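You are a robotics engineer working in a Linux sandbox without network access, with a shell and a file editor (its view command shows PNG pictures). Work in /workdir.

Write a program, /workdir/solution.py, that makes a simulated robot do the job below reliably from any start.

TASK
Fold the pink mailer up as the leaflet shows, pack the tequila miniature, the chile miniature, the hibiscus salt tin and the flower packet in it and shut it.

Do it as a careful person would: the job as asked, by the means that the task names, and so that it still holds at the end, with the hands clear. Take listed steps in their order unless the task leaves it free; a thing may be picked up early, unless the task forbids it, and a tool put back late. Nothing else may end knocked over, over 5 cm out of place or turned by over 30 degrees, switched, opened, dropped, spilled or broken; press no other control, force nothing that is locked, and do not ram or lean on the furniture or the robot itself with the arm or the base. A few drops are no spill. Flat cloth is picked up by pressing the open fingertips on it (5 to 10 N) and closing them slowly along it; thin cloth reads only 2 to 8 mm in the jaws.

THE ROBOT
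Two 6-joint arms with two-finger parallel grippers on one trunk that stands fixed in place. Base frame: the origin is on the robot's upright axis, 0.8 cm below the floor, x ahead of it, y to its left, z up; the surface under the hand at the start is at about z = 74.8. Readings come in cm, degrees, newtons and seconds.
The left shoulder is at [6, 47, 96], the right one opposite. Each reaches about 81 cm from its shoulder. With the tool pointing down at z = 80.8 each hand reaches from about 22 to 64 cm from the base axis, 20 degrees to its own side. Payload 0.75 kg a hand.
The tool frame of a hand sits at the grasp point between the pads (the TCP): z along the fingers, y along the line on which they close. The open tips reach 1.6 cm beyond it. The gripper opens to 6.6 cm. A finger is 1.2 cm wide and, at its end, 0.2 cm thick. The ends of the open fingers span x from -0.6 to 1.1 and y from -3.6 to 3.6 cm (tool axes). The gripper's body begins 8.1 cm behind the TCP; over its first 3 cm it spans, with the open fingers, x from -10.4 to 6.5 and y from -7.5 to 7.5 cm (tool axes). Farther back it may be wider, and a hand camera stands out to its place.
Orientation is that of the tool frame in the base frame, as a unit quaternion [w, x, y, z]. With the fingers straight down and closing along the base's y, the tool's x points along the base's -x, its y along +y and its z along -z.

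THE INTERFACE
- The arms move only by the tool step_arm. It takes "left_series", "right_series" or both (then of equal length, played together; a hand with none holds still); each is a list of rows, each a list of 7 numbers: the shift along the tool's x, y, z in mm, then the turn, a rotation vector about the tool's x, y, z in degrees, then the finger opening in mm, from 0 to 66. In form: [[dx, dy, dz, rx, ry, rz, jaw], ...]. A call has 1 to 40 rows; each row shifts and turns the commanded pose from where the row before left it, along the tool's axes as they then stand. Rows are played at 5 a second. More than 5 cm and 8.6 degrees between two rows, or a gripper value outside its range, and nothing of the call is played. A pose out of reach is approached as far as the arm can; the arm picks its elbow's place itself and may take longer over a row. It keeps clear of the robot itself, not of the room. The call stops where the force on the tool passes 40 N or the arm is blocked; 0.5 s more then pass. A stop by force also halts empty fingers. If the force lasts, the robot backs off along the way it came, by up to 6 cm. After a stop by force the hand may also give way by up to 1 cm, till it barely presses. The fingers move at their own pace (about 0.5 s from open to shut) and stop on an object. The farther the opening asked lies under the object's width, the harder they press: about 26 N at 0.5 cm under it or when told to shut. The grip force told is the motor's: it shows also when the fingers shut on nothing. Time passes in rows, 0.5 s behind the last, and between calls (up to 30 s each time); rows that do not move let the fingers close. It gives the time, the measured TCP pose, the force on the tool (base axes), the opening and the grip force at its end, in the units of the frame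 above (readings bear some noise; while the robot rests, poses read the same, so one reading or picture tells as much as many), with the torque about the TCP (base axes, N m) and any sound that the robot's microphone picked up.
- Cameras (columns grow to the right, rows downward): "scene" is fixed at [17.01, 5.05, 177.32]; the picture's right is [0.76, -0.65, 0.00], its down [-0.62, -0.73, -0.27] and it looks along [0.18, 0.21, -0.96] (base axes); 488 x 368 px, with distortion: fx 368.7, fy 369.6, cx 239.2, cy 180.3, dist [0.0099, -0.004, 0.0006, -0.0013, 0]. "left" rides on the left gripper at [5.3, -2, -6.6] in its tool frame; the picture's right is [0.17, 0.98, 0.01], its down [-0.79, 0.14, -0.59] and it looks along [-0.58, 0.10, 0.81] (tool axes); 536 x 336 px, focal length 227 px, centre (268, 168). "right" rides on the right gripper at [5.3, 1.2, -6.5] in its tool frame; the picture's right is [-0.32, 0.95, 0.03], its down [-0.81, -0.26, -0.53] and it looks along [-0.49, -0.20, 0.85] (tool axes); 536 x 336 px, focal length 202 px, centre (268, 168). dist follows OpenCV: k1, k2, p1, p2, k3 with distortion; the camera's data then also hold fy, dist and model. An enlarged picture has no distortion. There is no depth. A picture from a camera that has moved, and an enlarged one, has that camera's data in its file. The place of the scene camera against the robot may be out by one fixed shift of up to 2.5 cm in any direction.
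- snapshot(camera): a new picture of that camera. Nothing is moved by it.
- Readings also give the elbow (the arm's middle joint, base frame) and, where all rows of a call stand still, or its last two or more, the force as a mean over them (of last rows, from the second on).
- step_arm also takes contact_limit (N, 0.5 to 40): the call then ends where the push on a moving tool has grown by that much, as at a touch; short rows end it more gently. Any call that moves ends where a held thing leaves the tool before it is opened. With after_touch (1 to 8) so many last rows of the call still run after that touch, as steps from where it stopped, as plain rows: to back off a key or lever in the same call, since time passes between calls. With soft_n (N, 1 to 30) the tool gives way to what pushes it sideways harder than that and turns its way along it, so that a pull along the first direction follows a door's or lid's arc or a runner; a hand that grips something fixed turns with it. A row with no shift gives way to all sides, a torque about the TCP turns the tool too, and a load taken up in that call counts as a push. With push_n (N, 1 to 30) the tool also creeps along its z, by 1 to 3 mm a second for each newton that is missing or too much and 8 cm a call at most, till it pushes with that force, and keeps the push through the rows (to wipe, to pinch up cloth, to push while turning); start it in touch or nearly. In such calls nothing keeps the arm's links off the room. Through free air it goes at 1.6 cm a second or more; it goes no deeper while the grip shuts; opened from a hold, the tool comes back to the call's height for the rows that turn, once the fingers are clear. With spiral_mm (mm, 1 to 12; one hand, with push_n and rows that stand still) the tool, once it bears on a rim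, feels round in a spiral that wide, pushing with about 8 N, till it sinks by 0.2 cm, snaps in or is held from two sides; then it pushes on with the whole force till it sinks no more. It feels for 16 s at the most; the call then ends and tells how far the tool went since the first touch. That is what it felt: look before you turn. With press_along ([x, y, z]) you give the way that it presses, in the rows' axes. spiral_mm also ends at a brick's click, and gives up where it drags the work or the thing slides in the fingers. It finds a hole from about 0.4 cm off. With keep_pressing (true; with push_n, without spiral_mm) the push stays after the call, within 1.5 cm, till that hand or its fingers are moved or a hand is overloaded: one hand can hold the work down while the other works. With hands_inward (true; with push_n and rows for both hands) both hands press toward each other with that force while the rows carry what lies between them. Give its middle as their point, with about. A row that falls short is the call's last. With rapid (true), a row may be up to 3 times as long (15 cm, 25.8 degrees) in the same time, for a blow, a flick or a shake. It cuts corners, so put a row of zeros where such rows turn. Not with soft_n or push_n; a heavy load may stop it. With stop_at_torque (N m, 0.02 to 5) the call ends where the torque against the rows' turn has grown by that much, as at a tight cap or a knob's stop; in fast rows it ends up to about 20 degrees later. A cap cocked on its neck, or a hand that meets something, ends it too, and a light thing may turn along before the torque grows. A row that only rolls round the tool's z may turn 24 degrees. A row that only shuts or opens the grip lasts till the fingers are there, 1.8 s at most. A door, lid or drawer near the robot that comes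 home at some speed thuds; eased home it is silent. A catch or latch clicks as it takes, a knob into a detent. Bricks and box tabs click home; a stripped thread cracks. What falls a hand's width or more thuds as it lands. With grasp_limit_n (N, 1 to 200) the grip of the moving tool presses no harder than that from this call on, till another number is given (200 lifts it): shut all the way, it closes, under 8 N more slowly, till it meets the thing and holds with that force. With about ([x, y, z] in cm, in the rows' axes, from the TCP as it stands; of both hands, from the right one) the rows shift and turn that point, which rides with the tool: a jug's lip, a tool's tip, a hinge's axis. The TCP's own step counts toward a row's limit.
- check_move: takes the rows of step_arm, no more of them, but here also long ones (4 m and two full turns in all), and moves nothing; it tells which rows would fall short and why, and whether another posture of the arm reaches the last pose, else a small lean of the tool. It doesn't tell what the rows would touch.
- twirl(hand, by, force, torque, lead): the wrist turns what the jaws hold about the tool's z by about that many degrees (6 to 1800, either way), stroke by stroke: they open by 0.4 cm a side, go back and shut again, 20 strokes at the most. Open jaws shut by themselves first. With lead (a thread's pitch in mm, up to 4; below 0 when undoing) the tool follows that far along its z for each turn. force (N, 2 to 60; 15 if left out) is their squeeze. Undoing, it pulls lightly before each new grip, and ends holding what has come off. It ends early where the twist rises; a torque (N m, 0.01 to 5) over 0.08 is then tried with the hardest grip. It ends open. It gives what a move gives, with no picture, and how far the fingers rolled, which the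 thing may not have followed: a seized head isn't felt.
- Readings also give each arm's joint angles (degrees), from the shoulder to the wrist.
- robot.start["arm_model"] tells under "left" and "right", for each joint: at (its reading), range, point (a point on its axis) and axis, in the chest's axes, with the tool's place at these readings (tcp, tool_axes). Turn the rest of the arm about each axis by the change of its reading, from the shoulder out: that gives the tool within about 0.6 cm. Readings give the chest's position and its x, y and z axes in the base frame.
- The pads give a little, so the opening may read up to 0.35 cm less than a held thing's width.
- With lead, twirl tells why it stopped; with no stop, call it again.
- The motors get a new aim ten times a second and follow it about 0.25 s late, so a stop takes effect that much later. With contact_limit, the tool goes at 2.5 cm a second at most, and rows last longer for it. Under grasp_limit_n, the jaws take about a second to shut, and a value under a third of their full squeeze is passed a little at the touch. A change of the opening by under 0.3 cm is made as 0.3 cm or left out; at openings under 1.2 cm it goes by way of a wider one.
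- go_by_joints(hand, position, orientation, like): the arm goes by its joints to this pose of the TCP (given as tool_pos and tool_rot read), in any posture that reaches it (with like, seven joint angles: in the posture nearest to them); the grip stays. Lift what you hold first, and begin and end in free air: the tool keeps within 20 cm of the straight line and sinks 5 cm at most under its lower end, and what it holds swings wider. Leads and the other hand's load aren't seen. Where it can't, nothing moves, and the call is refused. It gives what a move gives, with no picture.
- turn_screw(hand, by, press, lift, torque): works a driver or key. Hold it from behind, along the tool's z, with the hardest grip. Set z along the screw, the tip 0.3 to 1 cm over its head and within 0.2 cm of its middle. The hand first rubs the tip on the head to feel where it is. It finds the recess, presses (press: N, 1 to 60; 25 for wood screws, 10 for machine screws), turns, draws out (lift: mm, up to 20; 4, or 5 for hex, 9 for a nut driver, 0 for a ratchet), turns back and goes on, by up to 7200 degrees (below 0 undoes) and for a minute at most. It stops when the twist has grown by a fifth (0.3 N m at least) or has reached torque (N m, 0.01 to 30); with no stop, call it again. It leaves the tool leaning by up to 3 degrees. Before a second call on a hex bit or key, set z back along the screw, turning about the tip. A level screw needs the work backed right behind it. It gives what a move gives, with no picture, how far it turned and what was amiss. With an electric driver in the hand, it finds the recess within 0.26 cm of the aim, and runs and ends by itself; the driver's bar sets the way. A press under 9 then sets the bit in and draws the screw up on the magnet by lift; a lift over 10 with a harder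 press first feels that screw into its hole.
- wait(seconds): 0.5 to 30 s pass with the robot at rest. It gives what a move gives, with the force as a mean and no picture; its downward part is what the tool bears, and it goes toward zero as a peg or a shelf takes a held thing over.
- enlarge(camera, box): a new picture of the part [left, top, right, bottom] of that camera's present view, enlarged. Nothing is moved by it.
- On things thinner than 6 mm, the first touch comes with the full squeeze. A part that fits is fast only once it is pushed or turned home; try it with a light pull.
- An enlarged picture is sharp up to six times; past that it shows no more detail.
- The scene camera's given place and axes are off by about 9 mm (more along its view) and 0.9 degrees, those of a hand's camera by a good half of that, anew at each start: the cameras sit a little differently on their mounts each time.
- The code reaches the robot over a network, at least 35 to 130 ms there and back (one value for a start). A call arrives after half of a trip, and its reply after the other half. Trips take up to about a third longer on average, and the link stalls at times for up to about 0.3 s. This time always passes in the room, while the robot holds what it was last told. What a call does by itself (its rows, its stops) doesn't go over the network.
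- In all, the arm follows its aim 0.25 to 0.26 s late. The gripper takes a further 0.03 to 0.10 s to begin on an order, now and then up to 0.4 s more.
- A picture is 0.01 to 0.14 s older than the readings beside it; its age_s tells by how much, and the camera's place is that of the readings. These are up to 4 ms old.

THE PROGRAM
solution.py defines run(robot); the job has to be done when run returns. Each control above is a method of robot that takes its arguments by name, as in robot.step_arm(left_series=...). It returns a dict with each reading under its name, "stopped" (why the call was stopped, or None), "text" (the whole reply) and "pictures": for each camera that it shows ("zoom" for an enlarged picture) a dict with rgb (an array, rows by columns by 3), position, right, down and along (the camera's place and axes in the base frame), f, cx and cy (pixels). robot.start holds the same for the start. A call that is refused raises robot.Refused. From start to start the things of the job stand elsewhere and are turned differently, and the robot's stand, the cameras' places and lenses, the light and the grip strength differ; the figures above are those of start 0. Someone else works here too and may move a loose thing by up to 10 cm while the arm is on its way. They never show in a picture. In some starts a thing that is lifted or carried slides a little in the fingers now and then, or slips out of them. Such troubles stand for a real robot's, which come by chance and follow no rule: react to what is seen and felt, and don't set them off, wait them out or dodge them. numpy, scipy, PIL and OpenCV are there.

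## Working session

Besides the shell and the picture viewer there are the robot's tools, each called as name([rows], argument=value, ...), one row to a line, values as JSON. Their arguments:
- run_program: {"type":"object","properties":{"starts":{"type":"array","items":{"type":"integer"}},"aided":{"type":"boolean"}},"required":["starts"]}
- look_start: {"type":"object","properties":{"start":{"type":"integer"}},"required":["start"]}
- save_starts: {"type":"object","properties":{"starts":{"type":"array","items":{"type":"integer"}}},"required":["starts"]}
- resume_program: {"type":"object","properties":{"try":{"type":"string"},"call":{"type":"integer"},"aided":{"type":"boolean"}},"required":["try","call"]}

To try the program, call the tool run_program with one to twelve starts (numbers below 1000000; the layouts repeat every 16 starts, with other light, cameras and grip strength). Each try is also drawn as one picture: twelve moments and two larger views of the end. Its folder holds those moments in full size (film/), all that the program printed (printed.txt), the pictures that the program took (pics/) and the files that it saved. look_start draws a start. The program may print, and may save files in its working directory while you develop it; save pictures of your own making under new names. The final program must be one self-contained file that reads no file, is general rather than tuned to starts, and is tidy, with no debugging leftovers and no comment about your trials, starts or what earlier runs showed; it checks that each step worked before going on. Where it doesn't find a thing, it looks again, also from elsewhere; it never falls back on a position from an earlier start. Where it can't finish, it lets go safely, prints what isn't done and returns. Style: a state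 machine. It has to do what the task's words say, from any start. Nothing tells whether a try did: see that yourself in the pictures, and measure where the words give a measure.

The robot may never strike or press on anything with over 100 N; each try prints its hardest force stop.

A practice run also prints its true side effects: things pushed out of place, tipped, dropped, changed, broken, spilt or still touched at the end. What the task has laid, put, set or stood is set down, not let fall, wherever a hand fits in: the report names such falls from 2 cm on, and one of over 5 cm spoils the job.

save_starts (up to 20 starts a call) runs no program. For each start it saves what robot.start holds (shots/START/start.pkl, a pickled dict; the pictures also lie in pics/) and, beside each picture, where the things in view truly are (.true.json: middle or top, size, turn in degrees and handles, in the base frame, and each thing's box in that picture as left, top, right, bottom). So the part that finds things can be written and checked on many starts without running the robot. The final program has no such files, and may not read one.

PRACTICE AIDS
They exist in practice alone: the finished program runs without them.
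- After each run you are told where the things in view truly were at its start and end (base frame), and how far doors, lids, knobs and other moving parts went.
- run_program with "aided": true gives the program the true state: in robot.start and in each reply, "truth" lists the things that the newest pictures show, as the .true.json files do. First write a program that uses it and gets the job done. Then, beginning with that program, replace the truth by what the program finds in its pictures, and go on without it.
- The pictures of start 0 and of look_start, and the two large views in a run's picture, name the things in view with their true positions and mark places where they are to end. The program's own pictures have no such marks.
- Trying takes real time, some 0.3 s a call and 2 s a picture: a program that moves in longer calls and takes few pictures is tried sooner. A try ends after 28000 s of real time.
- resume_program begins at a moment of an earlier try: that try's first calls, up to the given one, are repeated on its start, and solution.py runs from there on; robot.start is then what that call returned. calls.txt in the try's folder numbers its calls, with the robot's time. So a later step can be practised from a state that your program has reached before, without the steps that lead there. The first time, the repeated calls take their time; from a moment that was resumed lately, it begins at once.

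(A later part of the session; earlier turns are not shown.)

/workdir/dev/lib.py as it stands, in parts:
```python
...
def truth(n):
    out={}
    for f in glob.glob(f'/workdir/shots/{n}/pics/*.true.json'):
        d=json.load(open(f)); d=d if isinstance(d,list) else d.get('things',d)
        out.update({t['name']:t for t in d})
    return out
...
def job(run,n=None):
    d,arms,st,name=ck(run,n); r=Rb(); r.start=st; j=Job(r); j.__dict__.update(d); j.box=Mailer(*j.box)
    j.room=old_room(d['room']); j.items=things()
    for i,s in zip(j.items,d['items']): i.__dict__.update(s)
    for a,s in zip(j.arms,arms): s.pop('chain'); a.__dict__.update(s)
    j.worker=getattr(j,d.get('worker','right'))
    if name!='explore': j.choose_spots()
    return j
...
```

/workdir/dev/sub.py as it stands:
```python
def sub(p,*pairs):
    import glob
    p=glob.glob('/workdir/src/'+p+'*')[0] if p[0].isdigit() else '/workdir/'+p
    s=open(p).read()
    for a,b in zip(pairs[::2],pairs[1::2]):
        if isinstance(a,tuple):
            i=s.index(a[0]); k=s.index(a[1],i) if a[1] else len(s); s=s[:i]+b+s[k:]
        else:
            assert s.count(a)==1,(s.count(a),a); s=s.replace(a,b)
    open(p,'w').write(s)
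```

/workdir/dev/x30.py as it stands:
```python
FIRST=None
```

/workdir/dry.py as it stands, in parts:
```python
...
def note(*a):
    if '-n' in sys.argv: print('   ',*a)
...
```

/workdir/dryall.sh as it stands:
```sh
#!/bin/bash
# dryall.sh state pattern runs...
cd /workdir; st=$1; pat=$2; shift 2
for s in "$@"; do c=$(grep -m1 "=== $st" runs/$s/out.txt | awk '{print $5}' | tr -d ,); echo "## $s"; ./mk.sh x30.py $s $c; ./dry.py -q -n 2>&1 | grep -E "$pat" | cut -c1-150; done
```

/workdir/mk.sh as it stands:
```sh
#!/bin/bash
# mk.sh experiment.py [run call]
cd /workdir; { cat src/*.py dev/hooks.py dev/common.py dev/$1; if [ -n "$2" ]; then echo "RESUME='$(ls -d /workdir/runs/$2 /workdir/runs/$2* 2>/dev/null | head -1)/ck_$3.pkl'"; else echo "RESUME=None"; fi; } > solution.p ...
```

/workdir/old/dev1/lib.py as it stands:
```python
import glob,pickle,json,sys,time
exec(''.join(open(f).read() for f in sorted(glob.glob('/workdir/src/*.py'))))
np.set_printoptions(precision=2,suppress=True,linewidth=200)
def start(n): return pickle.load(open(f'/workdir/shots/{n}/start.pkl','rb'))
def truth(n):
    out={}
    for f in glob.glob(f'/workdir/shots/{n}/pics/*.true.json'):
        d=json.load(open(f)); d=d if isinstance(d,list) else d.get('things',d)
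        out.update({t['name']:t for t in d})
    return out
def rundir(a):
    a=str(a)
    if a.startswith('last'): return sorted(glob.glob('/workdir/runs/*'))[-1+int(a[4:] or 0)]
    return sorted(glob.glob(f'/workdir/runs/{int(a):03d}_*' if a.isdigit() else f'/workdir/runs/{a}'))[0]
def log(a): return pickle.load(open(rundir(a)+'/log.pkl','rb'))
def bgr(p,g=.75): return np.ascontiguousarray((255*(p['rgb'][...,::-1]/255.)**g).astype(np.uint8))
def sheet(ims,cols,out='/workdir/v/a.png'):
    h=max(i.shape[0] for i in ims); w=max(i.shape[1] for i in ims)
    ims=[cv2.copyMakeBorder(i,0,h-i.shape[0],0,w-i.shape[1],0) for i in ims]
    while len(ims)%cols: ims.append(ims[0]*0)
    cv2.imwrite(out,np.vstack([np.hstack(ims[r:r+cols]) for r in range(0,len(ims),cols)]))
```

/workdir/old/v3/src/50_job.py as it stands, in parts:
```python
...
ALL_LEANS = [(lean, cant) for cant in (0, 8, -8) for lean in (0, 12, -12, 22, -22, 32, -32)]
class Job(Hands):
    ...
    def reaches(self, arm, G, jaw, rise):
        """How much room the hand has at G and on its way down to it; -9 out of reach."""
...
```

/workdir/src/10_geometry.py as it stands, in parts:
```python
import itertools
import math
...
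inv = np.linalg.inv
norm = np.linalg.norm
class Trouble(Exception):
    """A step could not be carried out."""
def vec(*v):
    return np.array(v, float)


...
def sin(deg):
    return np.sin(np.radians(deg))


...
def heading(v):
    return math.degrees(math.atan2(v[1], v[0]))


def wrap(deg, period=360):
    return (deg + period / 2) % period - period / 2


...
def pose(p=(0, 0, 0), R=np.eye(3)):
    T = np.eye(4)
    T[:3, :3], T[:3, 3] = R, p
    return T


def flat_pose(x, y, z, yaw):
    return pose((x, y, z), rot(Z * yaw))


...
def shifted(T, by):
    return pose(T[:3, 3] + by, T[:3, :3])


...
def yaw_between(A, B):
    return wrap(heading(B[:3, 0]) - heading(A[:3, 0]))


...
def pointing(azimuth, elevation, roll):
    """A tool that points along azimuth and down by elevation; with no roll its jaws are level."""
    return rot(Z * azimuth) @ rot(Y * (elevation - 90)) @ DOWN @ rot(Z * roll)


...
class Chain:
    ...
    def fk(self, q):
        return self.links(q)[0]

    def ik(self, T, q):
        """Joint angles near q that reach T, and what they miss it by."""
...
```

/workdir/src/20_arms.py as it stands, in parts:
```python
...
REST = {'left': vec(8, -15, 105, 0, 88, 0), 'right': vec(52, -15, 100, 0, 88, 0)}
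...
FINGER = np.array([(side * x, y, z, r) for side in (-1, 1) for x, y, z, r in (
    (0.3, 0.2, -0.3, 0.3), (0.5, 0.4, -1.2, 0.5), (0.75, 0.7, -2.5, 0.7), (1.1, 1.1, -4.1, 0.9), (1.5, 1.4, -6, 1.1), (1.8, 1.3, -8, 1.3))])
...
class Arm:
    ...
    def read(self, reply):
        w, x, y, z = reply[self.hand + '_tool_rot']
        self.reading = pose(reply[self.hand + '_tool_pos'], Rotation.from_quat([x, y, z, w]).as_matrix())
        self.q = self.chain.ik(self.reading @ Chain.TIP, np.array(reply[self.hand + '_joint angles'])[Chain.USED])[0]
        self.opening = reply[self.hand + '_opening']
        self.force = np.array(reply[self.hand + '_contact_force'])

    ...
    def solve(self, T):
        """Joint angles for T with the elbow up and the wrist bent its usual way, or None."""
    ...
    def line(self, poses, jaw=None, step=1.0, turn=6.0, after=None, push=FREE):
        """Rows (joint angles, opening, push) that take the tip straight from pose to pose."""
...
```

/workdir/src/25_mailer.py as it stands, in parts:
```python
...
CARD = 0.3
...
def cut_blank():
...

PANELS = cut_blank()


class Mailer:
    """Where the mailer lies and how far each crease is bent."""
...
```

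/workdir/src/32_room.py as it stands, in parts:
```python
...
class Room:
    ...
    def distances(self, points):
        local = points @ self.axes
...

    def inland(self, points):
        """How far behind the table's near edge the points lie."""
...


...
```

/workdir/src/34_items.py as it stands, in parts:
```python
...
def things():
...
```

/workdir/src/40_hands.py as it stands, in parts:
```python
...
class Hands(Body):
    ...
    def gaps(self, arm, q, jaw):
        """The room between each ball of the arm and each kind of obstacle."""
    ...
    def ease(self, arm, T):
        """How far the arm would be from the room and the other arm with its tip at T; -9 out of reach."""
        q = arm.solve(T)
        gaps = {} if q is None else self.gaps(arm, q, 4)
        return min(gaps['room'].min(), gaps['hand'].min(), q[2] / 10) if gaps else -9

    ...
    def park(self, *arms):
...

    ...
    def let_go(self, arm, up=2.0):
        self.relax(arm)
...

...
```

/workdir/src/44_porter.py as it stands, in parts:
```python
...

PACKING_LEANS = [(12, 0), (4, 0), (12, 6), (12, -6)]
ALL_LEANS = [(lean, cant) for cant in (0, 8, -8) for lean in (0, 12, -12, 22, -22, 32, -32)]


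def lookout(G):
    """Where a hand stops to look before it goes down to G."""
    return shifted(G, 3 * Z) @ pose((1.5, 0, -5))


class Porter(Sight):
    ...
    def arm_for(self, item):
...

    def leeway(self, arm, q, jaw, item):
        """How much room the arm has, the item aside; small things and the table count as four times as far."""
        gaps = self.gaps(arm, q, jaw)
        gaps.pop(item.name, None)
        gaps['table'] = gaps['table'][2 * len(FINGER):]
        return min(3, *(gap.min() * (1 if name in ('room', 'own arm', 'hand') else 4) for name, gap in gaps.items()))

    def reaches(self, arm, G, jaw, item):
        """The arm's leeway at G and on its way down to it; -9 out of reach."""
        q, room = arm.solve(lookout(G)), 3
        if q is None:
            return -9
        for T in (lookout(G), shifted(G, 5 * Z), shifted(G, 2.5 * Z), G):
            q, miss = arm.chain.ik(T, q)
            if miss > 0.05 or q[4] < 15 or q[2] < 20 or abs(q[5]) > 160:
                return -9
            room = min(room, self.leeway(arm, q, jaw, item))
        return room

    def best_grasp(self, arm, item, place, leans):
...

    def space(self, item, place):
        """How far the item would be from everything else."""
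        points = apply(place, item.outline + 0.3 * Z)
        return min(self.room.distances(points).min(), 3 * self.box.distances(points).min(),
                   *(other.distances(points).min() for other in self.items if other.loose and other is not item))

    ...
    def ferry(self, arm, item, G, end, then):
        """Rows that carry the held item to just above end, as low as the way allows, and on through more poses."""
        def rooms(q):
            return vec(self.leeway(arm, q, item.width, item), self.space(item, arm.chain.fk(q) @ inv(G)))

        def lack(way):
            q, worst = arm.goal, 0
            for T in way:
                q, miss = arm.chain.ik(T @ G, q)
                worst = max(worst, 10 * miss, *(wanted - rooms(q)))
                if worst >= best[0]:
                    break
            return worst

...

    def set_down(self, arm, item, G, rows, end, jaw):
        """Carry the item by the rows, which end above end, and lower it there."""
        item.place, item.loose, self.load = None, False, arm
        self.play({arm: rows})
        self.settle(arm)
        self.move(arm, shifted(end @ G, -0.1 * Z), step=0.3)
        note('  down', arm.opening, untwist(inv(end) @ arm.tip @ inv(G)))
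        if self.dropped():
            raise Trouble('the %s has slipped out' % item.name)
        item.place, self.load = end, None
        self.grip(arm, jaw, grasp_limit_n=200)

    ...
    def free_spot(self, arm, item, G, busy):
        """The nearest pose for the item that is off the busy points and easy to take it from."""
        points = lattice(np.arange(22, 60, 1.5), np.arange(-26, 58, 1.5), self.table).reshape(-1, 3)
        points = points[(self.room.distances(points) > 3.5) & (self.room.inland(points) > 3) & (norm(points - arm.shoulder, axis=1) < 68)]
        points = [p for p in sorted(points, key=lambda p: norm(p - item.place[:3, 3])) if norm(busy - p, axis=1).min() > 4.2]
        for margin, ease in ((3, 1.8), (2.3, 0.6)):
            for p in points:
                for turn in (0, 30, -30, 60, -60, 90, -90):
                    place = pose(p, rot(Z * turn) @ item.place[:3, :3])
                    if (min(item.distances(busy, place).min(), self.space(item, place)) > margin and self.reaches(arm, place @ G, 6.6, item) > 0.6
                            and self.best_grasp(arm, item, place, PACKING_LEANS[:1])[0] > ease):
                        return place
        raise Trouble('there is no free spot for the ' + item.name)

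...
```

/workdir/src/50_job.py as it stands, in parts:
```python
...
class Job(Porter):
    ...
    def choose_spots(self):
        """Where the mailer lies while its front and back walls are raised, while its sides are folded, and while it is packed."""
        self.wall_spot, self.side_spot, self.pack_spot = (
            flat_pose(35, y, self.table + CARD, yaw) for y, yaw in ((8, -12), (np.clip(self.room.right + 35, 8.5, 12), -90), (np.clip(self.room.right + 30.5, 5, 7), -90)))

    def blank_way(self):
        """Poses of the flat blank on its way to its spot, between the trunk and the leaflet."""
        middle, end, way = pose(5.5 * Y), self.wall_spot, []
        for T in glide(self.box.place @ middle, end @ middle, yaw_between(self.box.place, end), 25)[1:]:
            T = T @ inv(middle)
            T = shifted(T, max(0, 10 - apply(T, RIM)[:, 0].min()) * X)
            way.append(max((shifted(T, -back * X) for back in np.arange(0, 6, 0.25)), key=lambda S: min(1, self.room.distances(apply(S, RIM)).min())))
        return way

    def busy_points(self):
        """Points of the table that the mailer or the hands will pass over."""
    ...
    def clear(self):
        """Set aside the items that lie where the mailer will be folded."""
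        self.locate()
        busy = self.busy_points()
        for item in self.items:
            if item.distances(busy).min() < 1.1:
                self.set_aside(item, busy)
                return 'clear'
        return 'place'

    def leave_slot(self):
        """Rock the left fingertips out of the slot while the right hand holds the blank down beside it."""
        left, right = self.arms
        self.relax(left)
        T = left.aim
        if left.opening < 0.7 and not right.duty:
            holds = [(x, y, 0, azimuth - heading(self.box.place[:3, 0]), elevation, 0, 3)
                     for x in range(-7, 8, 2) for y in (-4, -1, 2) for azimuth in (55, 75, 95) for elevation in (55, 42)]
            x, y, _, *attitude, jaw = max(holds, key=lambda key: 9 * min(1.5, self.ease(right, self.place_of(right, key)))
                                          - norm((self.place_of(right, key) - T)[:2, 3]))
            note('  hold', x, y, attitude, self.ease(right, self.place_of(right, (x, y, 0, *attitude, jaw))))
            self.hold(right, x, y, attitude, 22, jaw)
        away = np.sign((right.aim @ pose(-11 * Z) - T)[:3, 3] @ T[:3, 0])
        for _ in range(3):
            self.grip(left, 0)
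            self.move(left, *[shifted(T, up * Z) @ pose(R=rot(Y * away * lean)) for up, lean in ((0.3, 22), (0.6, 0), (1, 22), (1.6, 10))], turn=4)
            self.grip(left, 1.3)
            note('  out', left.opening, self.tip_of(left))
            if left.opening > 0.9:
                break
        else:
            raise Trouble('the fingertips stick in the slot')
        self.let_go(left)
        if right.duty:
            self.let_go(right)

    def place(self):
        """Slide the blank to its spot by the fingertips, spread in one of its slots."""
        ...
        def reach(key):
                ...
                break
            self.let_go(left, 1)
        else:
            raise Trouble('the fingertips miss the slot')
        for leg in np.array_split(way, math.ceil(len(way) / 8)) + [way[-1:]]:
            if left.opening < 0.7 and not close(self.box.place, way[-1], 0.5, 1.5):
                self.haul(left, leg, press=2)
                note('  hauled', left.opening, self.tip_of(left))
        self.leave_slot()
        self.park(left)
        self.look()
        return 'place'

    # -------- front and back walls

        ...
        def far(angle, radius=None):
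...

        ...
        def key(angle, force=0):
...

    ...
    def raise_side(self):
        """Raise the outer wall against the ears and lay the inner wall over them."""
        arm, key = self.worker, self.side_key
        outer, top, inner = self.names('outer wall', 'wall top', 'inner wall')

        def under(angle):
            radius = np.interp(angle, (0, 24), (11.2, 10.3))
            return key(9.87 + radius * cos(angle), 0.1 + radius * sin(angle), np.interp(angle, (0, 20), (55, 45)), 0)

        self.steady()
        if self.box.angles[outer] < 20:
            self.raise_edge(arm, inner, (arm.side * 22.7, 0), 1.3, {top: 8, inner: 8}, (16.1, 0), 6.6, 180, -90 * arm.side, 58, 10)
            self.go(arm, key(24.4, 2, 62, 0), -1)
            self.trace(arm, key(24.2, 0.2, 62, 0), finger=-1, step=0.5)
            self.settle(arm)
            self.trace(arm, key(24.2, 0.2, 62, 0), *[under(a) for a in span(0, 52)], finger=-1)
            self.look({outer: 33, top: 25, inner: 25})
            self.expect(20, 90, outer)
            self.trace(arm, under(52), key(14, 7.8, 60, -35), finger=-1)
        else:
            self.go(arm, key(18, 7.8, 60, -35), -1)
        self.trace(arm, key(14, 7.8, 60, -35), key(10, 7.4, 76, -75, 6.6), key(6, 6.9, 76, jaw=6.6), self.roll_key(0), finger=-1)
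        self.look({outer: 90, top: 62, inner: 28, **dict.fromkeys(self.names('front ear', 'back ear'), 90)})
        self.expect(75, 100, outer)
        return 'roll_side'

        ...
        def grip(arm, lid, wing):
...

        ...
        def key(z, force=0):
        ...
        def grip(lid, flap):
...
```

```bash
cd /workdir && python3 - <<'E'
exec(open('dev/sub.py').read())
sub('40',"gaps['hand'].min(), q[2] / 10)","gaps['hand'].min(), q[2] / 10, q[4] / 10)")
sub('50',("        self.wall_spot, self.side_spot, self.pack_spot = (","    def blank_way"),"""        end = self.room.right + 34 * sin(self.room.turn)
        self.wall_spot, self.side_spot, self.pack_spot = (
            flat_pose(35, y, self.table + CARD, yaw) for y, yaw in ((8, -12), (np.clip(end + 35.5, 8.5, 12.5), -90), (np.clip(end + 30.5, 5, 7.5), -90)))

""","key(24.4, 2, 62, 0)","key(24.4, 2, 78, 0)","key(24.2, 0.2, 62, 0), finger","key(24.2, 0.2, 78, 0), finger","key(24.2, 0.2, 62, 0), *","key(24.2, 0.2, 78, 0), key(22.7, 0.15, 61, 0), *")
E
./dryall.sh clear "room|hand:|TROU|Err|time|hold|aside|rake|  to|  pack" 074_start4 | uniq | head -20; cat dev/t11.py
```

```text
## 074_start4
    aside hibiscus salt tin [47.6 -0.1  0. ] 2.9857142857142858
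      to [ 53.5 -12.5 -30. ]
      hold 7 -1 [86.99999999999999, 42, 0] 1.8507338176905148
    pack tequila miniature [  30.   54. -135.] 3.0
    pack chile miniature [  24.    -15.86 -139.  ] 2.1085684046890742
    pack hibiscus salt tin [ 53.5 -12.5 -30. ] 2.85
    TROUBLE pack there is no clear way for the hibiscus salt tin
    pack hibiscus salt tin [ 53.5 -12.5 -30. ] 2.85
    TROUBLE pack there is no clear way for the hibiscus salt tin
    pack hibiscus salt tin [ 53.5 -12.5 -30. ] 2.85
    TROUBLE pack there is no clear way for the hibiscus salt tin
    pack hibiscus salt tin [ 53.5 -12.5 -30. ] 2.85
    TROUBLE pack there is no clear way for the hibiscus salt tin
    pack hibiscus salt tin [ 53.5 -12.5 -30. ] 2.85
    TROUBLE pack there is no clear way for the hibiscus salt tin
    pack hibiscus salt tin [ 53.5 -12.5 -30. ] 2.85
    TROUBLE pack there is no clear way for the hibiscus salt tin
    pack hibiscus salt tin [ 53.5 -12.5 -30. ] 2.85
    TROUBLE pack there is no clear way for the hibiscus salt tin
exec(open('dev/lib.py').read())
j=job(sys.argv[1],int(sys.argv[2]))
for it in j.items:
    arm=j.arm_for(it); q0=arm.goal
    room,G=j.best_grasp(arm,it,it.place,PACKING_LEANS); arm.goal=arm.solve(it.place@G)
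    yaw=90-heading(G[:3,0]); end=j.box.place@flat_pose(arm.side*17.5,-3,-CARD,yaw); t=time.time()
    try:
        rows=j.ferry(arm,it,G,end,[]); print(it.name,room,len(rows),min(j.leeway(arm,q,4,it) for q,_,_ in rows),min(j.space(it,arm.chain.fk(q)@inv(G)) for q,_,_ in rows),time.time()-t)
        print(np.array([np.r_[arm.chain.fk(q)[:3,3],q[5]] for q,_,_ in rows[::6]]).T.round())
    except Trouble as e: print(e,time.time()-t)
    arm.goal=q0
```

```bash
cd /workdir && cat > /tmp/a.py <<'E'
exec(open('dev/lib.py').read())
j=job('074_start4',63); k=job('074_start17',419); j.box=Mailer(j.pack_spot,k.box.angles)
for i in j.items: i.loose=False
it=j.items[2]; it.loose=True; it.place=flat_pose(53.5,-12.5,j.table,-30); arm=j.right
for a in j.arms: a.goal=REST[a.hand]
room,G=j.best_grasp(arm,it,it.place,PACKING_LEANS); print(arm.solve(it.place@G),heading((it.place@G)[:3,0]))
yaw=90-heading(G[:3,0]); end=j.box.place@flat_pose(17.5,-3,-CARD,yaw); print(arm.solve(end@G),heading((end@G)[:3,0]),end[:3,3])
for h in range(-180,180,30):
    print(h,end=':\t')
    for y in (-12,-15,-18):
        for x in range(32,56,3):
            T=pose((x,y,j.table+1.5),pointing(h,78,180)); q=arm.solve(T)
            if q is None: print('-',end=''); continue
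            g={k:v.min() for k,v in j.gaps(arm,q,4.8).items() if k not in('table',it.name)}; m=min(g,key=g.get); print('.' if g[m]>.2 else m[0],end='')
        print(end='  ')
    print()
E
python3 /tmp/a.py
```

```text
[ 40.93  59.7   49.89 -14.03  67.31 -74.67] -60.00000000000002
[  58.51   31.72  106.72  -13.83   30.81 -110.94] 1.6713015696710042e-14 [ 32.   -10.    74.33]
-180:	..mm..--  .....rr-  rrrrrrrr  
-150:	mmmmm.--  m..m.rr-  ..rrrrr-  
-120:	mmmmm.--  mmm.m..-  mmm.rrrr  
-90:	.mmmmm.-  ...mm..-  ...mm..r  
-60:	..mmmmm.  ..m.mmm.  .....mmr  
-30:	..mmmmmm  ...m...m  ...rrrrr  
0:	...mmm..  ......rr  .rrrrrrr  
30:	....m...  .....r--  rrrrr---  
60:	........  .....rrr  rrrrrrrr  
90:	......rr  ......rr  rrrrrrrr  
120:	....rrrr  ....rrrr  rrrrrrrr  
150:	..m.rrr-  ..rrrrrr  rrrrrrrr  
```

```bash
cd /workdir && python3 - <<'E'
exec(open('dev/sub.py').read())
sub('44',("        def lack(way):\n            q, worst = arm.goal, 0","    def set_down"),'''        def place(node):
            return end @ flat_pose(*(node * STEPS + [0, 0, 1, 0]))

        def offer(cost, node, q, way):
            left = norm([*node[:2], wrap(node[3], 360 / STEPS[3])])
            heapq.heappush(queue, (cost + 1.5 * left, next(order), cost, node, q, way, left))

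        last = arm.solve(shifted(end, Z) @ G)
        wanted = np.minimum(1.5, np.minimum(rooms(arm.goal), 1 if last is None else rooms(last)))
        queue, order, lacks, passed = [], itertools.count(), {}, set()
        offer(0, tuple(np.round(np.r_[(inv(end) @ item.place)[:2, 3], 0, yaw_between(end, item.place)] / STEPS)), arm.goal, [])
        while queue and len(lacks) < 9000:
            _, _, cost, node, q, way, left = heapq.heappop(queue)
            if node not in lacks:
                q, miss = arm.chain.ik(place(node) @ G, q)
                lacks[node] = max(0, 20 * miss, (12 - q[4]) / 3, *(wanted - rooms(q)))
                offer(cost + 12 * lacks[node], node, q, way)
            elif node not in passed and (lacks[node] < 2.2 or not way):
                passed.add(node)
                if left == 0:
                    way = np.array([*way, node])
                    poses = [shifted(item.place, Z)] + [place(node) for node in (way[1:] + way[:-1]) / 2]
                    return arm.line([T @ G for T in then], step=1.2, after=arm.line([T @ G for T in poses], step=2.2, turn=8))
                for step in MOVES:
                    near = tuple(node + step)
                    if near not in passed and near[2] in (0, 1):
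                        offer(cost + norm(step) + near[2] + 12 * lacks.get(near, 0), near, q, way + [node])
        raise Trouble('there is no clear way for the ' + item.name)

''',"def lookout(G):","def lookout(G):",
"for lean in (0, 12, -12, 22, -22, 32, -32)]\n","""for lean in (0, 12, -12, 22, -22, 32, -32)]
STEPS = vec(1.5, 1.5, 1.8, 15)    # the grid (x, y, height, turn) on which a way for an item is sought
MOVES = np.array([(x, y, 0, turn) for x, y, turn in itertools.product((-1, 0, 1), repeat=3)] + [(0, 0, 1, 0), (0, 0, -1, 0)])
""")
sub('10',"import itertools","import heapq\nimport itertools")
E
./dryall.sh clear "room|hand:|TROU|Err|time|aside|rake|  to|  pack|set_down|line" 074_start4 074_start17 074_start6 074_start8 072_start7 072_start3| uniq | head -90
```

```text
## 074_start4
    aside hibiscus salt tin [47.6 -0.1  0. ] 2.9857142857142858
      to [ 53.5 -12.5 -30. ]
    pack tequila miniature [  30.   54. -135.] 3.0
    pack chile miniature [  24.    -15.86 -139.  ] 2.1085684046890742
    pack hibiscus salt tin [ 53.5 -12.5 -30. ] 2.85
set_down:1298 set_down r n=43 [  64   51   61  -10   57 -113] mailer:brkt -0.4@4 room:rail 0.5@5
    pack flower packet [ 43.5   47.23 -23.  ] 3.0
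set_down:1298 set_down l n=67 [  56   32   98  -15   44 -114] mailer:brkt -0.2@28
time 598.9999999999994 cpu 33.147620131
## 074_start17
    aside tequila miniature [  36.32  -14.11 -171.  ] 2.92769322586149
      to [  47.5  -15.5 -141. ]
    aside chile miniature [42.7  0.9 92. ] 2.9857142857142858
      to [ 58. -11.   2.]
set_down:1298 set_down r n=40 [  37   66   35   -7   70 -143] elbow 35
set_down:1300 move r n=3 [  37   67   35   -7   69 -143] elbow 35
set_down:1305 grip r n=2 [  37   67   35   -7   69 -143] elbow 35
set_aside:1341 move r n=5 [  37   63   32   -7   75 -144] elbow 32
    pack tequila miniature [  47.5  -15.5 -141. ] 2.194342666408454
set_down:1298 set_down r n=55 [  64   52   61  -10   56 -112] mailer:brkt -0.3@12
    pack chile miniature [ 58. -11.   2.] 3.0
set_down:1298 set_down r n=41 [  65   56   51  -12   69 -112] mailer:rail -0.0@9 elbow 35
    pack hibiscus salt tin [32.  51.5  0. ] 3.0
    pack flower packet [39.72 54.73 97.  ] 3.0
time 600.7999999999997 cpu 22.508712404
## 074_start6
    aside hibiscus salt tin [55.8 29.8  0. ] 3.0
      to [58. 34.  0.]
    aside flower packet [ 49.9   -9.23 -71.  ] 2.857142857142857
      to [ 53.5 -15.5 -71. ]
let_go:1004 move l n=2 [ 41  45  71  10  59 -66] hand:rail 0.4@1
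relax:353 relax r n=2 [ 66  52  73 -17  22  24] hand:brkt 0.4@0
let_go:1004 move r n=2 [ 66  49  73 -15  24  23] hand:brkt 0.7@0
    pack tequila miniature [ 23.2 -11.4  88. ] 0.32598049490054415
    pack chile miniature [ 33.24  52.54 120.  ] 3.0
    pack hibiscus salt tin [58. 34.  0.] 3.0
    pack flower packet [ 53.5 -15.5 -71. ] 3.0
set_down:1298 set_down r n=40 [  64   50   62  -12   63 -111] mailer:brkt -0.7@4
unpinch:1025 move l n=4 [ 81  24 124 -80  60 142] room:cam 1.0@2
time 594.1999999999998 cpu 11.313770507
## 074_start8
    aside chile miniature [ 40.7 -20.8 180. ] 2.8987834395814884
      to [ 43.  -21.5 -90. ]
    aside hibiscus salt tin [39.6 45.5  0. ] 3.0
      to [34. 49.  0.]
    aside flower packet [ 24.76 -10.66 156.  ] 2.9857142857142858
      to [  23.5  -15.5 -174. ]
    pack tequila miniature [41.2 56.4 88. ] 3.0
    pack chile miniature [ 43.  -21.5 -90. ] 1.4172299771550807
set_down:1298 set_down r n=40 [  65   57   53  -14   71 -110] mailer:brkt -0.8@3
    pack hibiscus salt tin [34. 49.  0.] 3.0
    pack flower packet [  23.5  -15.5 -174. ] 1.8617982363451313
time 615.0 cpu 9.918740457
## 072_start7
    aside tequila miniature [  27.9  -13.6 -174. ] 3.0
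      to [  46.   -18.5 -144. ]
    aside chile miniature [54.  -4.4 21. ] 2.9571428571428573
      to [ 58.  -12.5  -9. ]
let_go:1004 move l n=2 [ 41  46  71  10  58 -66] hand:rail 0.4@1
relax:353 relax r n=2 [ 66  53  73 -17  21  25] hand:brkt 0.4@0
let_go:1004 move r n=2 [ 66  50  73 -16  23  23] hand:brkt 0.7@0
    pack tequila miniature [  46.   -18.5 -144. ] 2.85
set_down:1298 set_down r n=53 [  62   49   71  -10   50 -112] mailer:brkt -0.3@11
    pack chile miniature [ 58.  -12.5  -9. ] 3.0
set_down:1298 set_down r n=40 [  64   51   62  -12   62 -111] mailer:rail 0.3@12
    pack hibiscus salt tin [42.1 49.2  0. ] 3.0
    pack flower packet [ 57.27  48.21 129.  ] 3.0
set_down:1298 set_down l n=67 [  58   36   93  -14   46 -113] mailer:brkt -0.6@29
unpinch:1025 move l n=4 [ 81  25 124 -81  60 144] room:cam 0.5@3
leave_wing:1816 move l n=9 [ 78  11 140 -85  58 146] room:cam 0.8@0
unpinch:1025 move r n=4 [ 83  37  99 -72  64 130] room:cam 0.5@2
leave_wing:1816 move r n=9 [ 81  22 119 -76  62 135] room:cam 1.0@0
time 604.1999999999998 cpu 24.611316293
## 072_start3
    aside tequila miniature [ 48.96 -17.01 -26.  ] 3.0
      to [ 49.  -18.5   4. ]
    aside flower packet [ 29.6 -12.3   0. ] 3.0
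      to [ 23.5 -15.5 -30. ]
set_down:1300 move r n=4 [ 61  27 118   0  35  90] room:rail 0.6@3
set_down:1305 grip r n=2 [ 61  27 118   0  35  90] room:rail 0.6@0
let_go:1004 move l n=2 [ 41  46  72  10  58 -66] hand:rail 0.4@1
relax:353 relax r n=2 [ 66  53  73 -17  20  25] hand:brkt 0.4@0
let_go:1004 move r n=2 [ 66  51  73 -16  22  23] hand:brkt 0.7@0
    pack tequila miniature [ 49.  -18.5   4. ] 3.0
set_down:1298 set_down r n=35 [  64   53   62  -13   59 -111] mailer:rail 0.3@6
    pack chile miniature [ 53.01  48.47 141.  ] 3.0
    pack hibiscus salt tin [28.9 49.   0. ] 3.0
    pack flower packet [ 23.5 -15.5 -30. ] 2.6186050655677704
set_down:1298 set_down r n=50 [  62   47   70  -10   52 -113] mailer:brkt 0.3@7
```

```bash
cd /workdir && python3 - <<'E'
exec(open('dev/sub.py').read())
sub('44',("        def rooms(q):","        def place(node)"),'''        def room(q):
            return min(self.leeway(arm, q, item.width, item), self.space(item, arm.chain.fk(q) @ inv(G)), (q[4] - 12) / 3)

''',("        last = arm.solve(shifted(end, Z)","        offer(0, tuple"),"""        least = min(0.1, room(arm.goal) - 0.3)
        queue, order, tolls, passed = [], itertools.count(), {}, set()
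""",("        while queue and len(lacks)","                passed.add(node)"),"""        while queue and len(tolls) < 9000:
            _, _, cost, node, q, way, left = heapq.heappop(queue)
            if node not in tolls:
                q, miss = arm.chain.ik(place(node) @ G, q)
                spare = room(q) - 20 * miss
                tolls[node] = 6 * max(0, 2 - spare) ** 2
                offer(cost + tolls[node], node, q, way)
                if spare < least and way:
                    passed.add(node)
            elif node not in passed:
""","12 * lacks.get(near, 0)","tolls.get(near, 0)",
"        gaps['table'] = gaps['table'][2 * len(FINGER):]\n","        gaps['table'] = gaps['table'][2 * len(FINGER):]\n        gaps['mailer'][2 * len(FINGER):] /= 4\n",
'the item aside; small things and the table count as four times as far.','the item aside; what is low and well known counts as four times as far.')
sub('50',"""        self.let_go(left)
        if right.duty:
            self.let_go(right)

""","""        self.park(left)
        if right.duty:
            self.let_go(right)

""","        self.leave_slot()\n        self.park(left)\n","        self.leave_slot()\n","            self.leave_slot()\n        self.grip(arm, 0 if","            return self.leave_slot()\n        self.grip(arm, 0 if",
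"9 * min(1.5, self.ease","9 * min(1.8, self.ease")
E
./dryall.sh clear "room|hand:|TROU|Err|time|rake|set_down|line" 074_start4 074_start6 074_start8 | uniq | head -90
```

```text
## 074_start4
set_down:1301 set_down r n=50 [  62   60   43   -4   75 -117] mailer:rail 0.9@18 room:rail 0.5@4
set_down:1301 set_down l n=67 [  56   32   98  -15   44 -114] mailer:brkt -0.4@28
time 600.5999999999996 cpu 32.322954511
## 074_start6
set_down:1301 set_down r n=43 [  64   50   62  -12   63 -111] mailer:brkt 0.0@6
unpinch:1025 move l n=4 [ 81  24 124 -80  60 142] room:cam 1.0@2
time 593.1999999999997 cpu 11.664215697
## 074_start8
take_up:1249 travel r n=39 [ 34  27  94   4  56 122] room:brkt 0.6@37
take_up:1251 move r n=6 [ 33  32  98   5  48 120] room:brkt 0.5@5
take_up:1254 move r n=4 [ 33  35  98   5  44 119] room:brkt 0.5@1
take_up:1255 grip r n=2 [ 33  35  98   5  44 119] room:brkt 0.5@0
set_down:1301 set_down r n=60 [  61   55   56   -4   67 -118] mailer:brkt 0.1@20 room:brkt -0.6@7
set_down:1303 move r n=3 [  61   56   56   -4   66 -118] mailer:cam 0.4@2
set_down:1308 grip r n=2 [  61   56   56   -4   66 -118] mailer:cam 0.4@0
time 620.8 cpu 16.748456625
```

```bash
cd /workdir && cp src/44_porter.py /tmp/44.py && python3 - <<'E'
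exec(open('dev/sub.py').read())
sub('44',"                    way = np.array([*way, node])\n","                    note('way', [(*map(int,n),round(float(2-(tolls[n]/6)**.5),1)) for n in way])\n                    way = np.array([*way, node])\n")
E
./mk.sh x30.py 074_start4 63; ./dry.py -q -n | grep -E "way|set_down" | tail -2;  ./mk.sh x30.py 074_start8 63; ./dry.py -q -n | grep -E "way|set_down|  to|pack " | head -12| cut -c1-700; cp /tmp/44.py src/44_porter.py
```

```text
    way [(8, 15, 0, -2, 2.0), (8, 14, 0, -3, 2.0), (8, 13, 0, -4, 2.0), (8, 12, 0, -5, 2.0), (8, 11, 0, -6, 2.0), (8, 10, 0, -7, 2.0), (7, 9, 0, -8, 2.0), (6, 8, 0, -9, 2.0), (5, 7, 0, -10, 2.0), (4, 6, 0, -11, 2.0), (3, 5, 0, -12, 2.0), (3, 5, 0, -13, 2.0), (2, 5, 0, -14, 2.0), (1, 6, 0, -15, 0.9), (0, 6, 0, -16, 0.3), (0, 5, 0, -17, 2.0), (0, 4, 0, -18, 2.0), (0, 3, 0, -19, 2.0), (0, 2, 0, -20, 2.0), (0, 1, 0, -21, 2.0), (0, 1, 0, -22, 2.0), (0, 0, 0, -23, 2.0)]
set_down:1302 set_down l n=67 [  56   32   98  -15   44 -114] mailer:brkt -0.4@28
      to [ 43.  -21.5 -90. ]
    way [(0, -2, 0, -6, 2.0), (0, -1, 0, -5, 2.0), (0, -1, 0, -4, 2.0), (0, -1, 0, -3, 2.0), (0, -1, 0, -2, 2.0), (0, 0, 0, -1, 2.0)]
      to [34. 49.  0.]
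    way [(4, -2, 0, 0, 2.0), (3, -1, 0, 0, 2.0), (2, -1, 0, 0, 2.0), (1, 0, 0, 0, 2.0)]
      to [  23.5  -15.5 -174. ]
    way [(-1, -3, 0, -2, 2.0), (0, -2, 0, -1, 2.0), (0, -1, 0, 0, 2.0)]
    pack tequila miniature [41.2 56.4 88. ] 3.0
    way [(6, 23, 0, 6, 2.0), (6, 22, 0, 6, 2.0), (6, 21, 0, 6, 2.0), (6, 20, 0, 6, 2.0), (6, 19, 0, 6, 2.0), (6, 18, 0, 5, 2.0), (6, 17, 0, 5, 2.0), (6, 16, 0, 5, 2.0), (5, 15, 0, 4, 2.0), (4, 14, 0, 3, 2.0), (4, 13, 0, 3, 2.0), (4, 12, 0, 3, 2.0), (3, 11, 0, 2, 2.0), (3, 10, 0, 2, 2.0), (3, 9, 0, 2, 2.0), (2, 8, 0, 2, 2.0), (2, 7, 0, 2, 2.0), (2, 6, 0, 2, 2.0), (1, 5, 0, 1, 2.0), (1, 4, 0, 1, 2.0), (1, 3, 0, 1, 2.0), (1, 2, 0, 1, 2.0), (0, 1, 0, 0, 2.0)]
    pack chile miniature [ 43.  -21.5 -90. ] 0.38821224279687944
    way [(-7, 6, 0, 6, 1.0), (-6, 6, 0, 6, 2.0), (-5, 6, 0, 6, 2.0), (-4, 5, 0, 7, 2.0), (-4, 5, 0, 8, 0.1), (-4, 4, 0, 9, 0.4), (-4, 4, 0, 10, 2.0), (-4, 4, 0, 11, 2.0), (-3, 3, 0, 12, 1.0), (-2, 3, 0, 13, 2.0), (-1, 4, 0, 14, 1.6), (0, 5, 0, 15, 0.7), (1, 4, 0, 16, 1.9), (0, 3, 0, 17, 2.0), (0, 2, 0, 18, 2.0), (0, 1, 0, 19, 2.0), (0, 1, 0, 20, 2.0), (0, 0, 0, 21, 2.0), (-1, 0, 0, 22, 2.0), (-1, 0, 0, 23, 2.0), (-1, 0, 1, 23, 2.0)]
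set_down:1302 set_down r n=60 [  61   55   56   -4   67 -118] mailer:brkt 0.1@20 room:brkt -0.6@7
set_down:1304 move r n=3 [  61   56   56   -4   66 -118] mailer:cam 0.4@2
```

```bash
cd /workdir && python3 - <<'E'
exec(open('dev/sub.py').read())
sub('44',"[(12, 0), (4, 0), (12, 6)","[(12, 0), (7, 0), (12, 6)",
"""            room = min(room, self.leeway(arm, q, jaw, item))
        return room
""","""            room = min(room, self.leeway(arm, q, jaw, item))
        return room * (1 - abs(q[5] - PACKING_ROLL) / 600)
""",'its way down to it; -9 out of reach.','its way down to it, less if the wrist is wound the wrong way; -9 out of reach.',
"PACKING_LEANS = [","PACKING_ROLL = -110    # of either wrist, over the box\nPACKING_LEANS = [",
"    def space(self",'''    def room_to_pack(self, item, place):
        """The leeway for taking the item from there once the box stands open at its spot."""
        now, self.box = self.box, Mailer(self.pack_spot, OPEN_BOX)
        room = self.best_grasp(self.arm_for(item), item, place, PACKING_LEANS[:1])[0]
        self.box = now
        return room

    def space(self''',"((3, 1.8), (2.3, 0.6))","((3, 2), (2.3, 0.9))","self.best_grasp(arm, item, place, PACKING_LEANS[:1])[0] > ease","self.room_to_pack(item, place) > ease")
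sub('25',"PANELS = cut_blank()\n","PANELS = cut_blank()\nOPEN_BOX = {name: 90 for name in PANELS if 'wall' in name or 'ear' in name}\n")
sub('50',"if item.distances(busy).min() < 1.1:","if item.distances(busy).min() < 1.1 or self.room_to_pack(item, item.place) < 0.5:","that lie where the mailer will be folded.","that lie where the mailer will be folded, or that would be hard to take later.")
E
./dryall.sh clear "room|hand:|TROU|Err|time|rake|set_down|line|aside|  to|pack " 074_start4 074_start6 074_start8 072_start7 | uniq | head -90
```

```text
## 074_start4
    aside hibiscus salt tin [47.6 -0.1  0. ] 2.925804460203175
      to [ 56.5 -11.    0. ]
    pack tequila miniature [  30.   54. -135.] 2.7534719461370485
    pack chile miniature [  24.    -15.86 -139.  ] 1.6736695535301922
    pack hibiscus salt tin [ 56.5 -11.    0. ] 2.116189823851636
set_down:1310 set_down r n=41 [  65   56   51  -12   68 -111] room:rail 0.3@8
    pack flower packet [ 43.5   47.23 -23.  ] 1.7473707758599442
set_down:1310 set_down l n=67 [  56   32   98  -15   44 -114] mailer:brkt -0.4@28
time 588.9999999999995 cpu 26.381938523
## 074_start6
    aside tequila miniature [ 23.2 -11.4  88. ] 0.4562588030416063
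      to [ 44.5 -20.  178. ]
take_up:1264 grip r n=2 [ 65  43  85  -1  75 -21] room:rail 1.0@0
    aside hibiscus salt tin [55.8 29.8  0. ] 2.908326396451849
      to [58. 34.  0.]
    aside flower packet [ 49.9   -9.23 -71.  ] 2.6261739189477624
      to [  55.  -14. -101.]
    pack tequila miniature [ 44.5 -20.  178. ] 2.9036484459101377
    pack chile miniature [ 33.24  52.54 120.  ] 2.685076936644008
    pack hibiscus salt tin [58. 34.  0.] 2.9255087727915536
    pack flower packet [  55.  -14. -101.] 1.816272361361763
set_down:1310 set_down r n=62 [  64   50   62  -12   63 -111] mailer:brkt -0.1@24
unpinch:1026 move l n=4 [ 81  24 124 -80  60 142] room:cam 1.0@2
time 616.5999999999997 cpu 28.345514842
## 074_start8
    aside chile miniature [ 40.7 -20.8 180. ] 2.6741371281841375
      to [ 46.  -21.5 150. ]
    aside hibiscus salt tin [39.6 45.5  0. ] 2.962011086873897
      to [34. 49.  0.]
    aside flower packet [ 24.76 -10.66 156.  ] 2.965241916074733
      to [ 53.5 -15.5 126. ]
    pack tequila miniature [41.2 56.4 88. ] 2.86026492179987
    pack chile miniature [ 46.  -21.5 150. ] 2.726797031718632
    pack hibiscus salt tin [34. 49.  0.] 2.8959806439649665
set_down:1310 set_down l n=39 [  56   36   89   -8   51 -119] mailer:cam 1.0@38
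set_down:1312 move l n=3 [  56   37   90   -8   49 -119] mailer:cam 0.9@2
set_down:1317 grip l n=2 [  56   37   90   -8   49 -119] mailer:cam 0.9@0
    pack flower packet [ 53.5 -15.5 126. ] 2.492516234658176
set_down:1310 set_down r n=42 [  65   56   52  -14   73 -111] mailer:brkt -0.2@5
time 610.5999999999998 cpu 12.587662476
## 072_start7
    aside tequila miniature [  27.9  -13.6 -174. ] 2.8164963735045414
      to [  50.5  -17.  -174. ]
    aside chile miniature [54.  -4.4 21. ] 2.798544871350174
    TROUBLE clear there is no free spot for the chile miniature
    aside chile miniature [54.  -4.4 21. ] 2.798544871350174
    TROUBLE clear there is no free spot for the chile miniature
    aside chile miniature [54.  -4.4 21. ] 2.798544871350174
    TROUBLE clear there is no free spot for the chile miniature
    aside chile miniature [54.  -4.4 21. ] 2.798544871350174
    TROUBLE clear there is no free spot for the chile miniature
    aside chile miniature [54.  -4.4 21. ] 2.798544871350174
    TROUBLE clear there is no free spot for the chile miniature
    aside chile miniature [54.  -4.4 21. ] 2.798544871350174
    TROUBLE clear there is no free spot for the chile miniature
    aside chile miniature [54.  -4.4 21. ] 2.798544871350174
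    TROUBLE clear there is no free spot for the chile miniature
    aside chile miniature [54.  -4.4 21. ] 2.798544871350174
    TROUBLE clear there is no free spot for the chile miniature
    aside chile miniature [54.  -4.4 21. ] 2.798544871350174
    TROUBLE clear there is no free spot for the chile miniature
    aside chile miniature [54.  -4.4 21. ] 2.798544871350174
    TROUBLE clear there is no free spot for the chile miniature
time 22.2 cpu 22.311153674
```

```bash
cd /workdir && cp src/44_porter.py /tmp/44.py && python3 - <<'E'
exec(open('dev/sub.py').read())
sub('44',"                    way = np.array([*way, node])\n","                    note('way', len(tolls),cost,[[round(float(tolls.get((i,j,0,-16),-1))) for j in range(4,13)] for i in range(-1,4)]); qq=arm.solve(place((0,9,0,-16))@G); note('way',qq,qq is not None and {k:v.min().round(1) for k,v in self.gaps(arm,qq,4).items()})\n                    way = np.array([*way, node])\n")
E
./mk.sh x30.py 074_start4 63; ./dry.py -q -n | grep -E "way" | tail -2; cp /tmp/44.py src/44_porter.py
```

```text
    way 6261 31.777081156263502 [[-1, -1, 1, -1, -1, -1, -1, -1, -1], [-1, 26, 18, 4, -1, -1, -1, -1, -1], [75, 73, 54, 17, -1, -1, -1, -1, -1], [127, 128, 71, 22, -1, -1, -1, -1, -1], [102, 57, 42, 14, -1, -1, -1, -1, -1]]
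    way [ 23.97  18.87 129.55 -10.61  41.86 -27.53] {'hand': np.float64(50.4), 'own arm': np.float64(11.9), 'mailer': np.float64(3.6), 'table': np.float64(1.4), 'room': np.float64(8.6), 'flower packet': np.float64(8.0)}
```

```bash
cd /workdir && python3 - <<'E'
exec(open('dev/sub.py').read())
sub('44',"""            heapq.heappush(queue, (cost + 1.5 * left, next(order), cost, node, q, way, left))
""","""            cost += tolls.get(node, 0)
            heapq.heappush(queue, (cost + 1.5 * left, next(order), cost, node in tolls, node, q, way, left))
""","_, _, cost, node, q, way, left = heapq","_, _, cost, paid, node, q, way, left = heapq",
"""                offer(cost + tolls[node], node, q, way)
                if spare < least and way:
                    passed.add(node)
            elif node not in passed:
""","""                if spare < least and way:
                    passed.add(node)
            if not paid:
                offer(cost, node, q, way)
            elif node not in passed:
""","near[2] + tolls.get(near, 0), near","near[2], near",
"((3, 2), (2.3, 0.9))","((3, 1.8), (2.3, 0.9), (1.6, 0.6))","norm(busy - p, axis=1).min() > 4.2","norm(busy - p, axis=1).min() > 3.6",
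"(self.room.distances(points) > 3.5) & (self.room.inland(points) > 3)","(self.room.distances(points) > 3.5) & (self.room.inland(points) > 3)")
sub('50',"np.clip(end + 30.5, 5, 7.5)","np.clip(end + 33, 7, 9)")
E
./dryall.sh clear "room|hand:|TROU|Err|time|rake|set_down|line|aside|  to|elbow [12]" 074_start4 074_start17 074_start8 072_start7 | uniq | head -60
```

```text
## 074_start4
    aside hibiscus salt tin [47.6 -0.1  0. ] 2.925804460203175
      to [ 56.5 -11.    0. ]
set_down:1312 set_down l n=67 [  55   30  102  -15   42 -114] mailer:brkt 0.9@28
time 586.7999999999996 cpu 24.198826504
## 074_start17
    aside tequila miniature [  36.32  -14.11 -171.  ] 2.7383509850208223
      to [  44.5  -15.5 -171. ]
    aside chile miniature [42.7  0.9 92. ] 2.727602653662744
      to [ 56.5 -12.5   2. ]
    TROUBLE pack the right hand cannot reach [34.2  5.9 82.5]
time 530.9999999999994 cpu 9.663279126
## 074_start8
    aside chile miniature [ 40.7 -20.8 180. ] 2.6741371281841375
      to [ 44.5 -20.  180. ]
    aside hibiscus salt tin [39.6 45.5  0. ] 2.962011086873897
      to [34. 49.  0.]
    aside flower packet [ 24.76 -10.66 156.  ] 2.965241916074733
      to [ 53.5 -15.5 126. ]
set_down:1312 set_down l n=37 [  55   34   94   -8   48 -120] mailer:cam 1.0@36
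set_down:1314 move l n=3 [  55   35   94   -8   47 -120] mailer:cam 0.9@2
set_down:1319 grip l n=2 [  55   35   94   -8   47 -120] mailer:cam 0.9@0
take_up:1258 travel r n=17 [ 38  65  23 -12  98 -89] elbow 23
take_up:1260 move r n=6 [ 38  65  35 -12  87 -86] elbow 26
time 605.9999999999995 cpu 11.832540157
## 072_start7
    aside tequila miniature [  27.9  -13.6 -174. ] 2.8164963735045414
      to [  50.5  -17.  -174. ]
    aside chile miniature [54.  -4.4 21. ] 2.798544871350174
    TROUBLE clear there is no free spot for the chile miniature
    aside chile miniature [54.  -4.4 21. ] 2.798544871350174
    TROUBLE clear there is no free spot for the chile miniature
    aside chile miniature [54.  -4.4 21. ] 2.798544871350174
    TROUBLE clear there is no free spot for the chile miniature
    aside chile miniature [54.  -4.4 21. ] 2.798544871350174
    TROUBLE clear there is no free spot for the chile miniature
    aside chile miniature [54.  -4.4 21. ] 2.798544871350174
    TROUBLE clear there is no free spot for the chile miniature
    aside chile miniature [54.  -4.4 21. ] 2.798544871350174
    TROUBLE clear there is no free spot for the chile miniature
    aside chile miniature [54.  -4.4 21. ] 2.798544871350174
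    TROUBLE clear there is no free spot for the chile miniature
    aside chile miniature [54.  -4.4 21. ] 2.798544871350174
    TROUBLE clear there is no free spot for the chile miniature
    aside chile miniature [54.  -4.4 21. ] 2.798544871350174
    TROUBLE clear there is no free spot for the chile miniature
    aside chile miniature [54.  -4.4 21. ] 2.798544871350174
    TROUBLE clear there is no free spot for the chile miniature
time 22.2 cpu 40.214975067
```

```bash
cd /workdir && sed -i 's/(np.clip(end + 33, 7, 9), -90)/(7, -90)/' src/50_job.py; cat > /tmp/a.py <<'E'
exec(open('dev/lib.py').read())
j=job('072_start7',63); busy=j.busy_points(); it=j.items[1]; j.items[0].loose=False; arm=j.right
room,G=j.best_grasp(arm,it,it.place,ALL_LEANS); print(G,arm.chain.low,arm.chain.high)
for x in np.arange(61,21,-3):
    print(int(x),end='  ')
    for y in np.arange(-5,-25,-3):
        P=[flat_pose(x,y,j.table,a) for a in range(0,180,30)]; P=[p for p in P if min(it.distances(busy,p).min(),j.space(it,p))>1.6]
        print('%4.1f/%4.1f'%max((j.room_to_pack(it,p),max(j.reaches(arm,p@flat_pose(0,0,0,t)@G,6.6,it) for t in (0,180))) for p in P) if P else '    .    ',end=' ')
    print()
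E
python3 /tmp/a.py; cat > /tmp/b.py <<'E'
exec(open('dev/lib.py').read())
for n in range(16):
    T=truth(n); print(n,[(round(T[i.name]['centre'][0]),round(T[i.name]['centre'][1])) for i in things() if i.name in T])
E
python3 /tmp/b.py
```

```text
[[ 0.85  0.    0.53  0.  ]
 [ 0.   -1.    0.    0.  ]
 [ 0.53  0.   -0.85  0.5 ]
 [ 0.    0.    0.    1.  ]] [-172. -101.    5. -172. -102. -172.] [172.  67. 175. 172. 123. 172.]
61      .     -9.0/ 2.3 -9.0/ 2.9 -9.0/ 2.9  1.9/ 2.7  0.8/ 2.8 -3.0/-3.1 
58      .     -9.0/ 0.8  1.5/-1.0  2.8/ 3.0  3.0/ 2.9  2.5/-9.0 -3.0/-3.2 
55      .         .      1.5/-0.2  2.9/ 3.0  2.9/-5.3  2.5/ 2.8 -2.5/-3.1 
52      .         .         .     -9.0/-9.0  2.7/-3.9  2.6/-3.2 -2.5/-1.8 
49      .         .         .         .      2.7/ 2.7  2.6/-3.2 -1.3/-1.7 
46      .         .         .         .      2.4/-9.0  2.6/-3.2 -1.3/-1.7 
43      .         .         .         .         .      2.5/ 2.5 -1.1/-1.7 
40      .         .         .         .         .         .         .     
37      .         .         .         .         .         .         .     
34      .         .         .         .         .         .         .     
31      .         .         .         .         .         .         .     
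28      .         .         .         .         .         .         .     
25      .         .         .      0.3/-0.2  0.3/-0.2  0.3/-0.2     .     
22      .      0.6/ 1.7  0.6/ 1.7  0.6/ 1.7  0.6/-0.3  0.2/-2.5 -1.1/-1.4 
0 [(31, -17), (25, 41), (54, -7), (61, 42)]
1 [(37, -14), (43, -1), (32, 52), (40, 55)]
2 [(39, 42), (48, -14), (56, 40), (30, -12)]
3 [(49, -17), (53, 49), (28, 49), (30, -12)]
4 [(32, 54), (24, -16), (48, 0), (45, 47)]
5 [(23, -16), (30, 41), (46, 45), (49, -15)]
6 [(23, -11), (34, 53), (56, 30), (50, -9)]
7 [(28, -13), (55, -4), (42, 49), (58, 48)]
8 [(41, 56), (40, -21), (39, 45), (24, -11)]
9 [(22, 50), (28, -10), (40, 49), (43, -14)]
10 [(53, 37), (52, -7), (52, -20), (42, 56)]
11 [(25, -8), (52, 39), (29, 49), (42, -1)]
12 [(44, -15), (34, -3), (53, 36), (40, 50)]
13 [(31, -12), (51, 45), (51, -16), (36, 46)]
14 [(38, -10), (28, -14), (52, 41), (33, 50)]
15 [(27, 51), (34, -13), (51, 48), (23, -11)]
```

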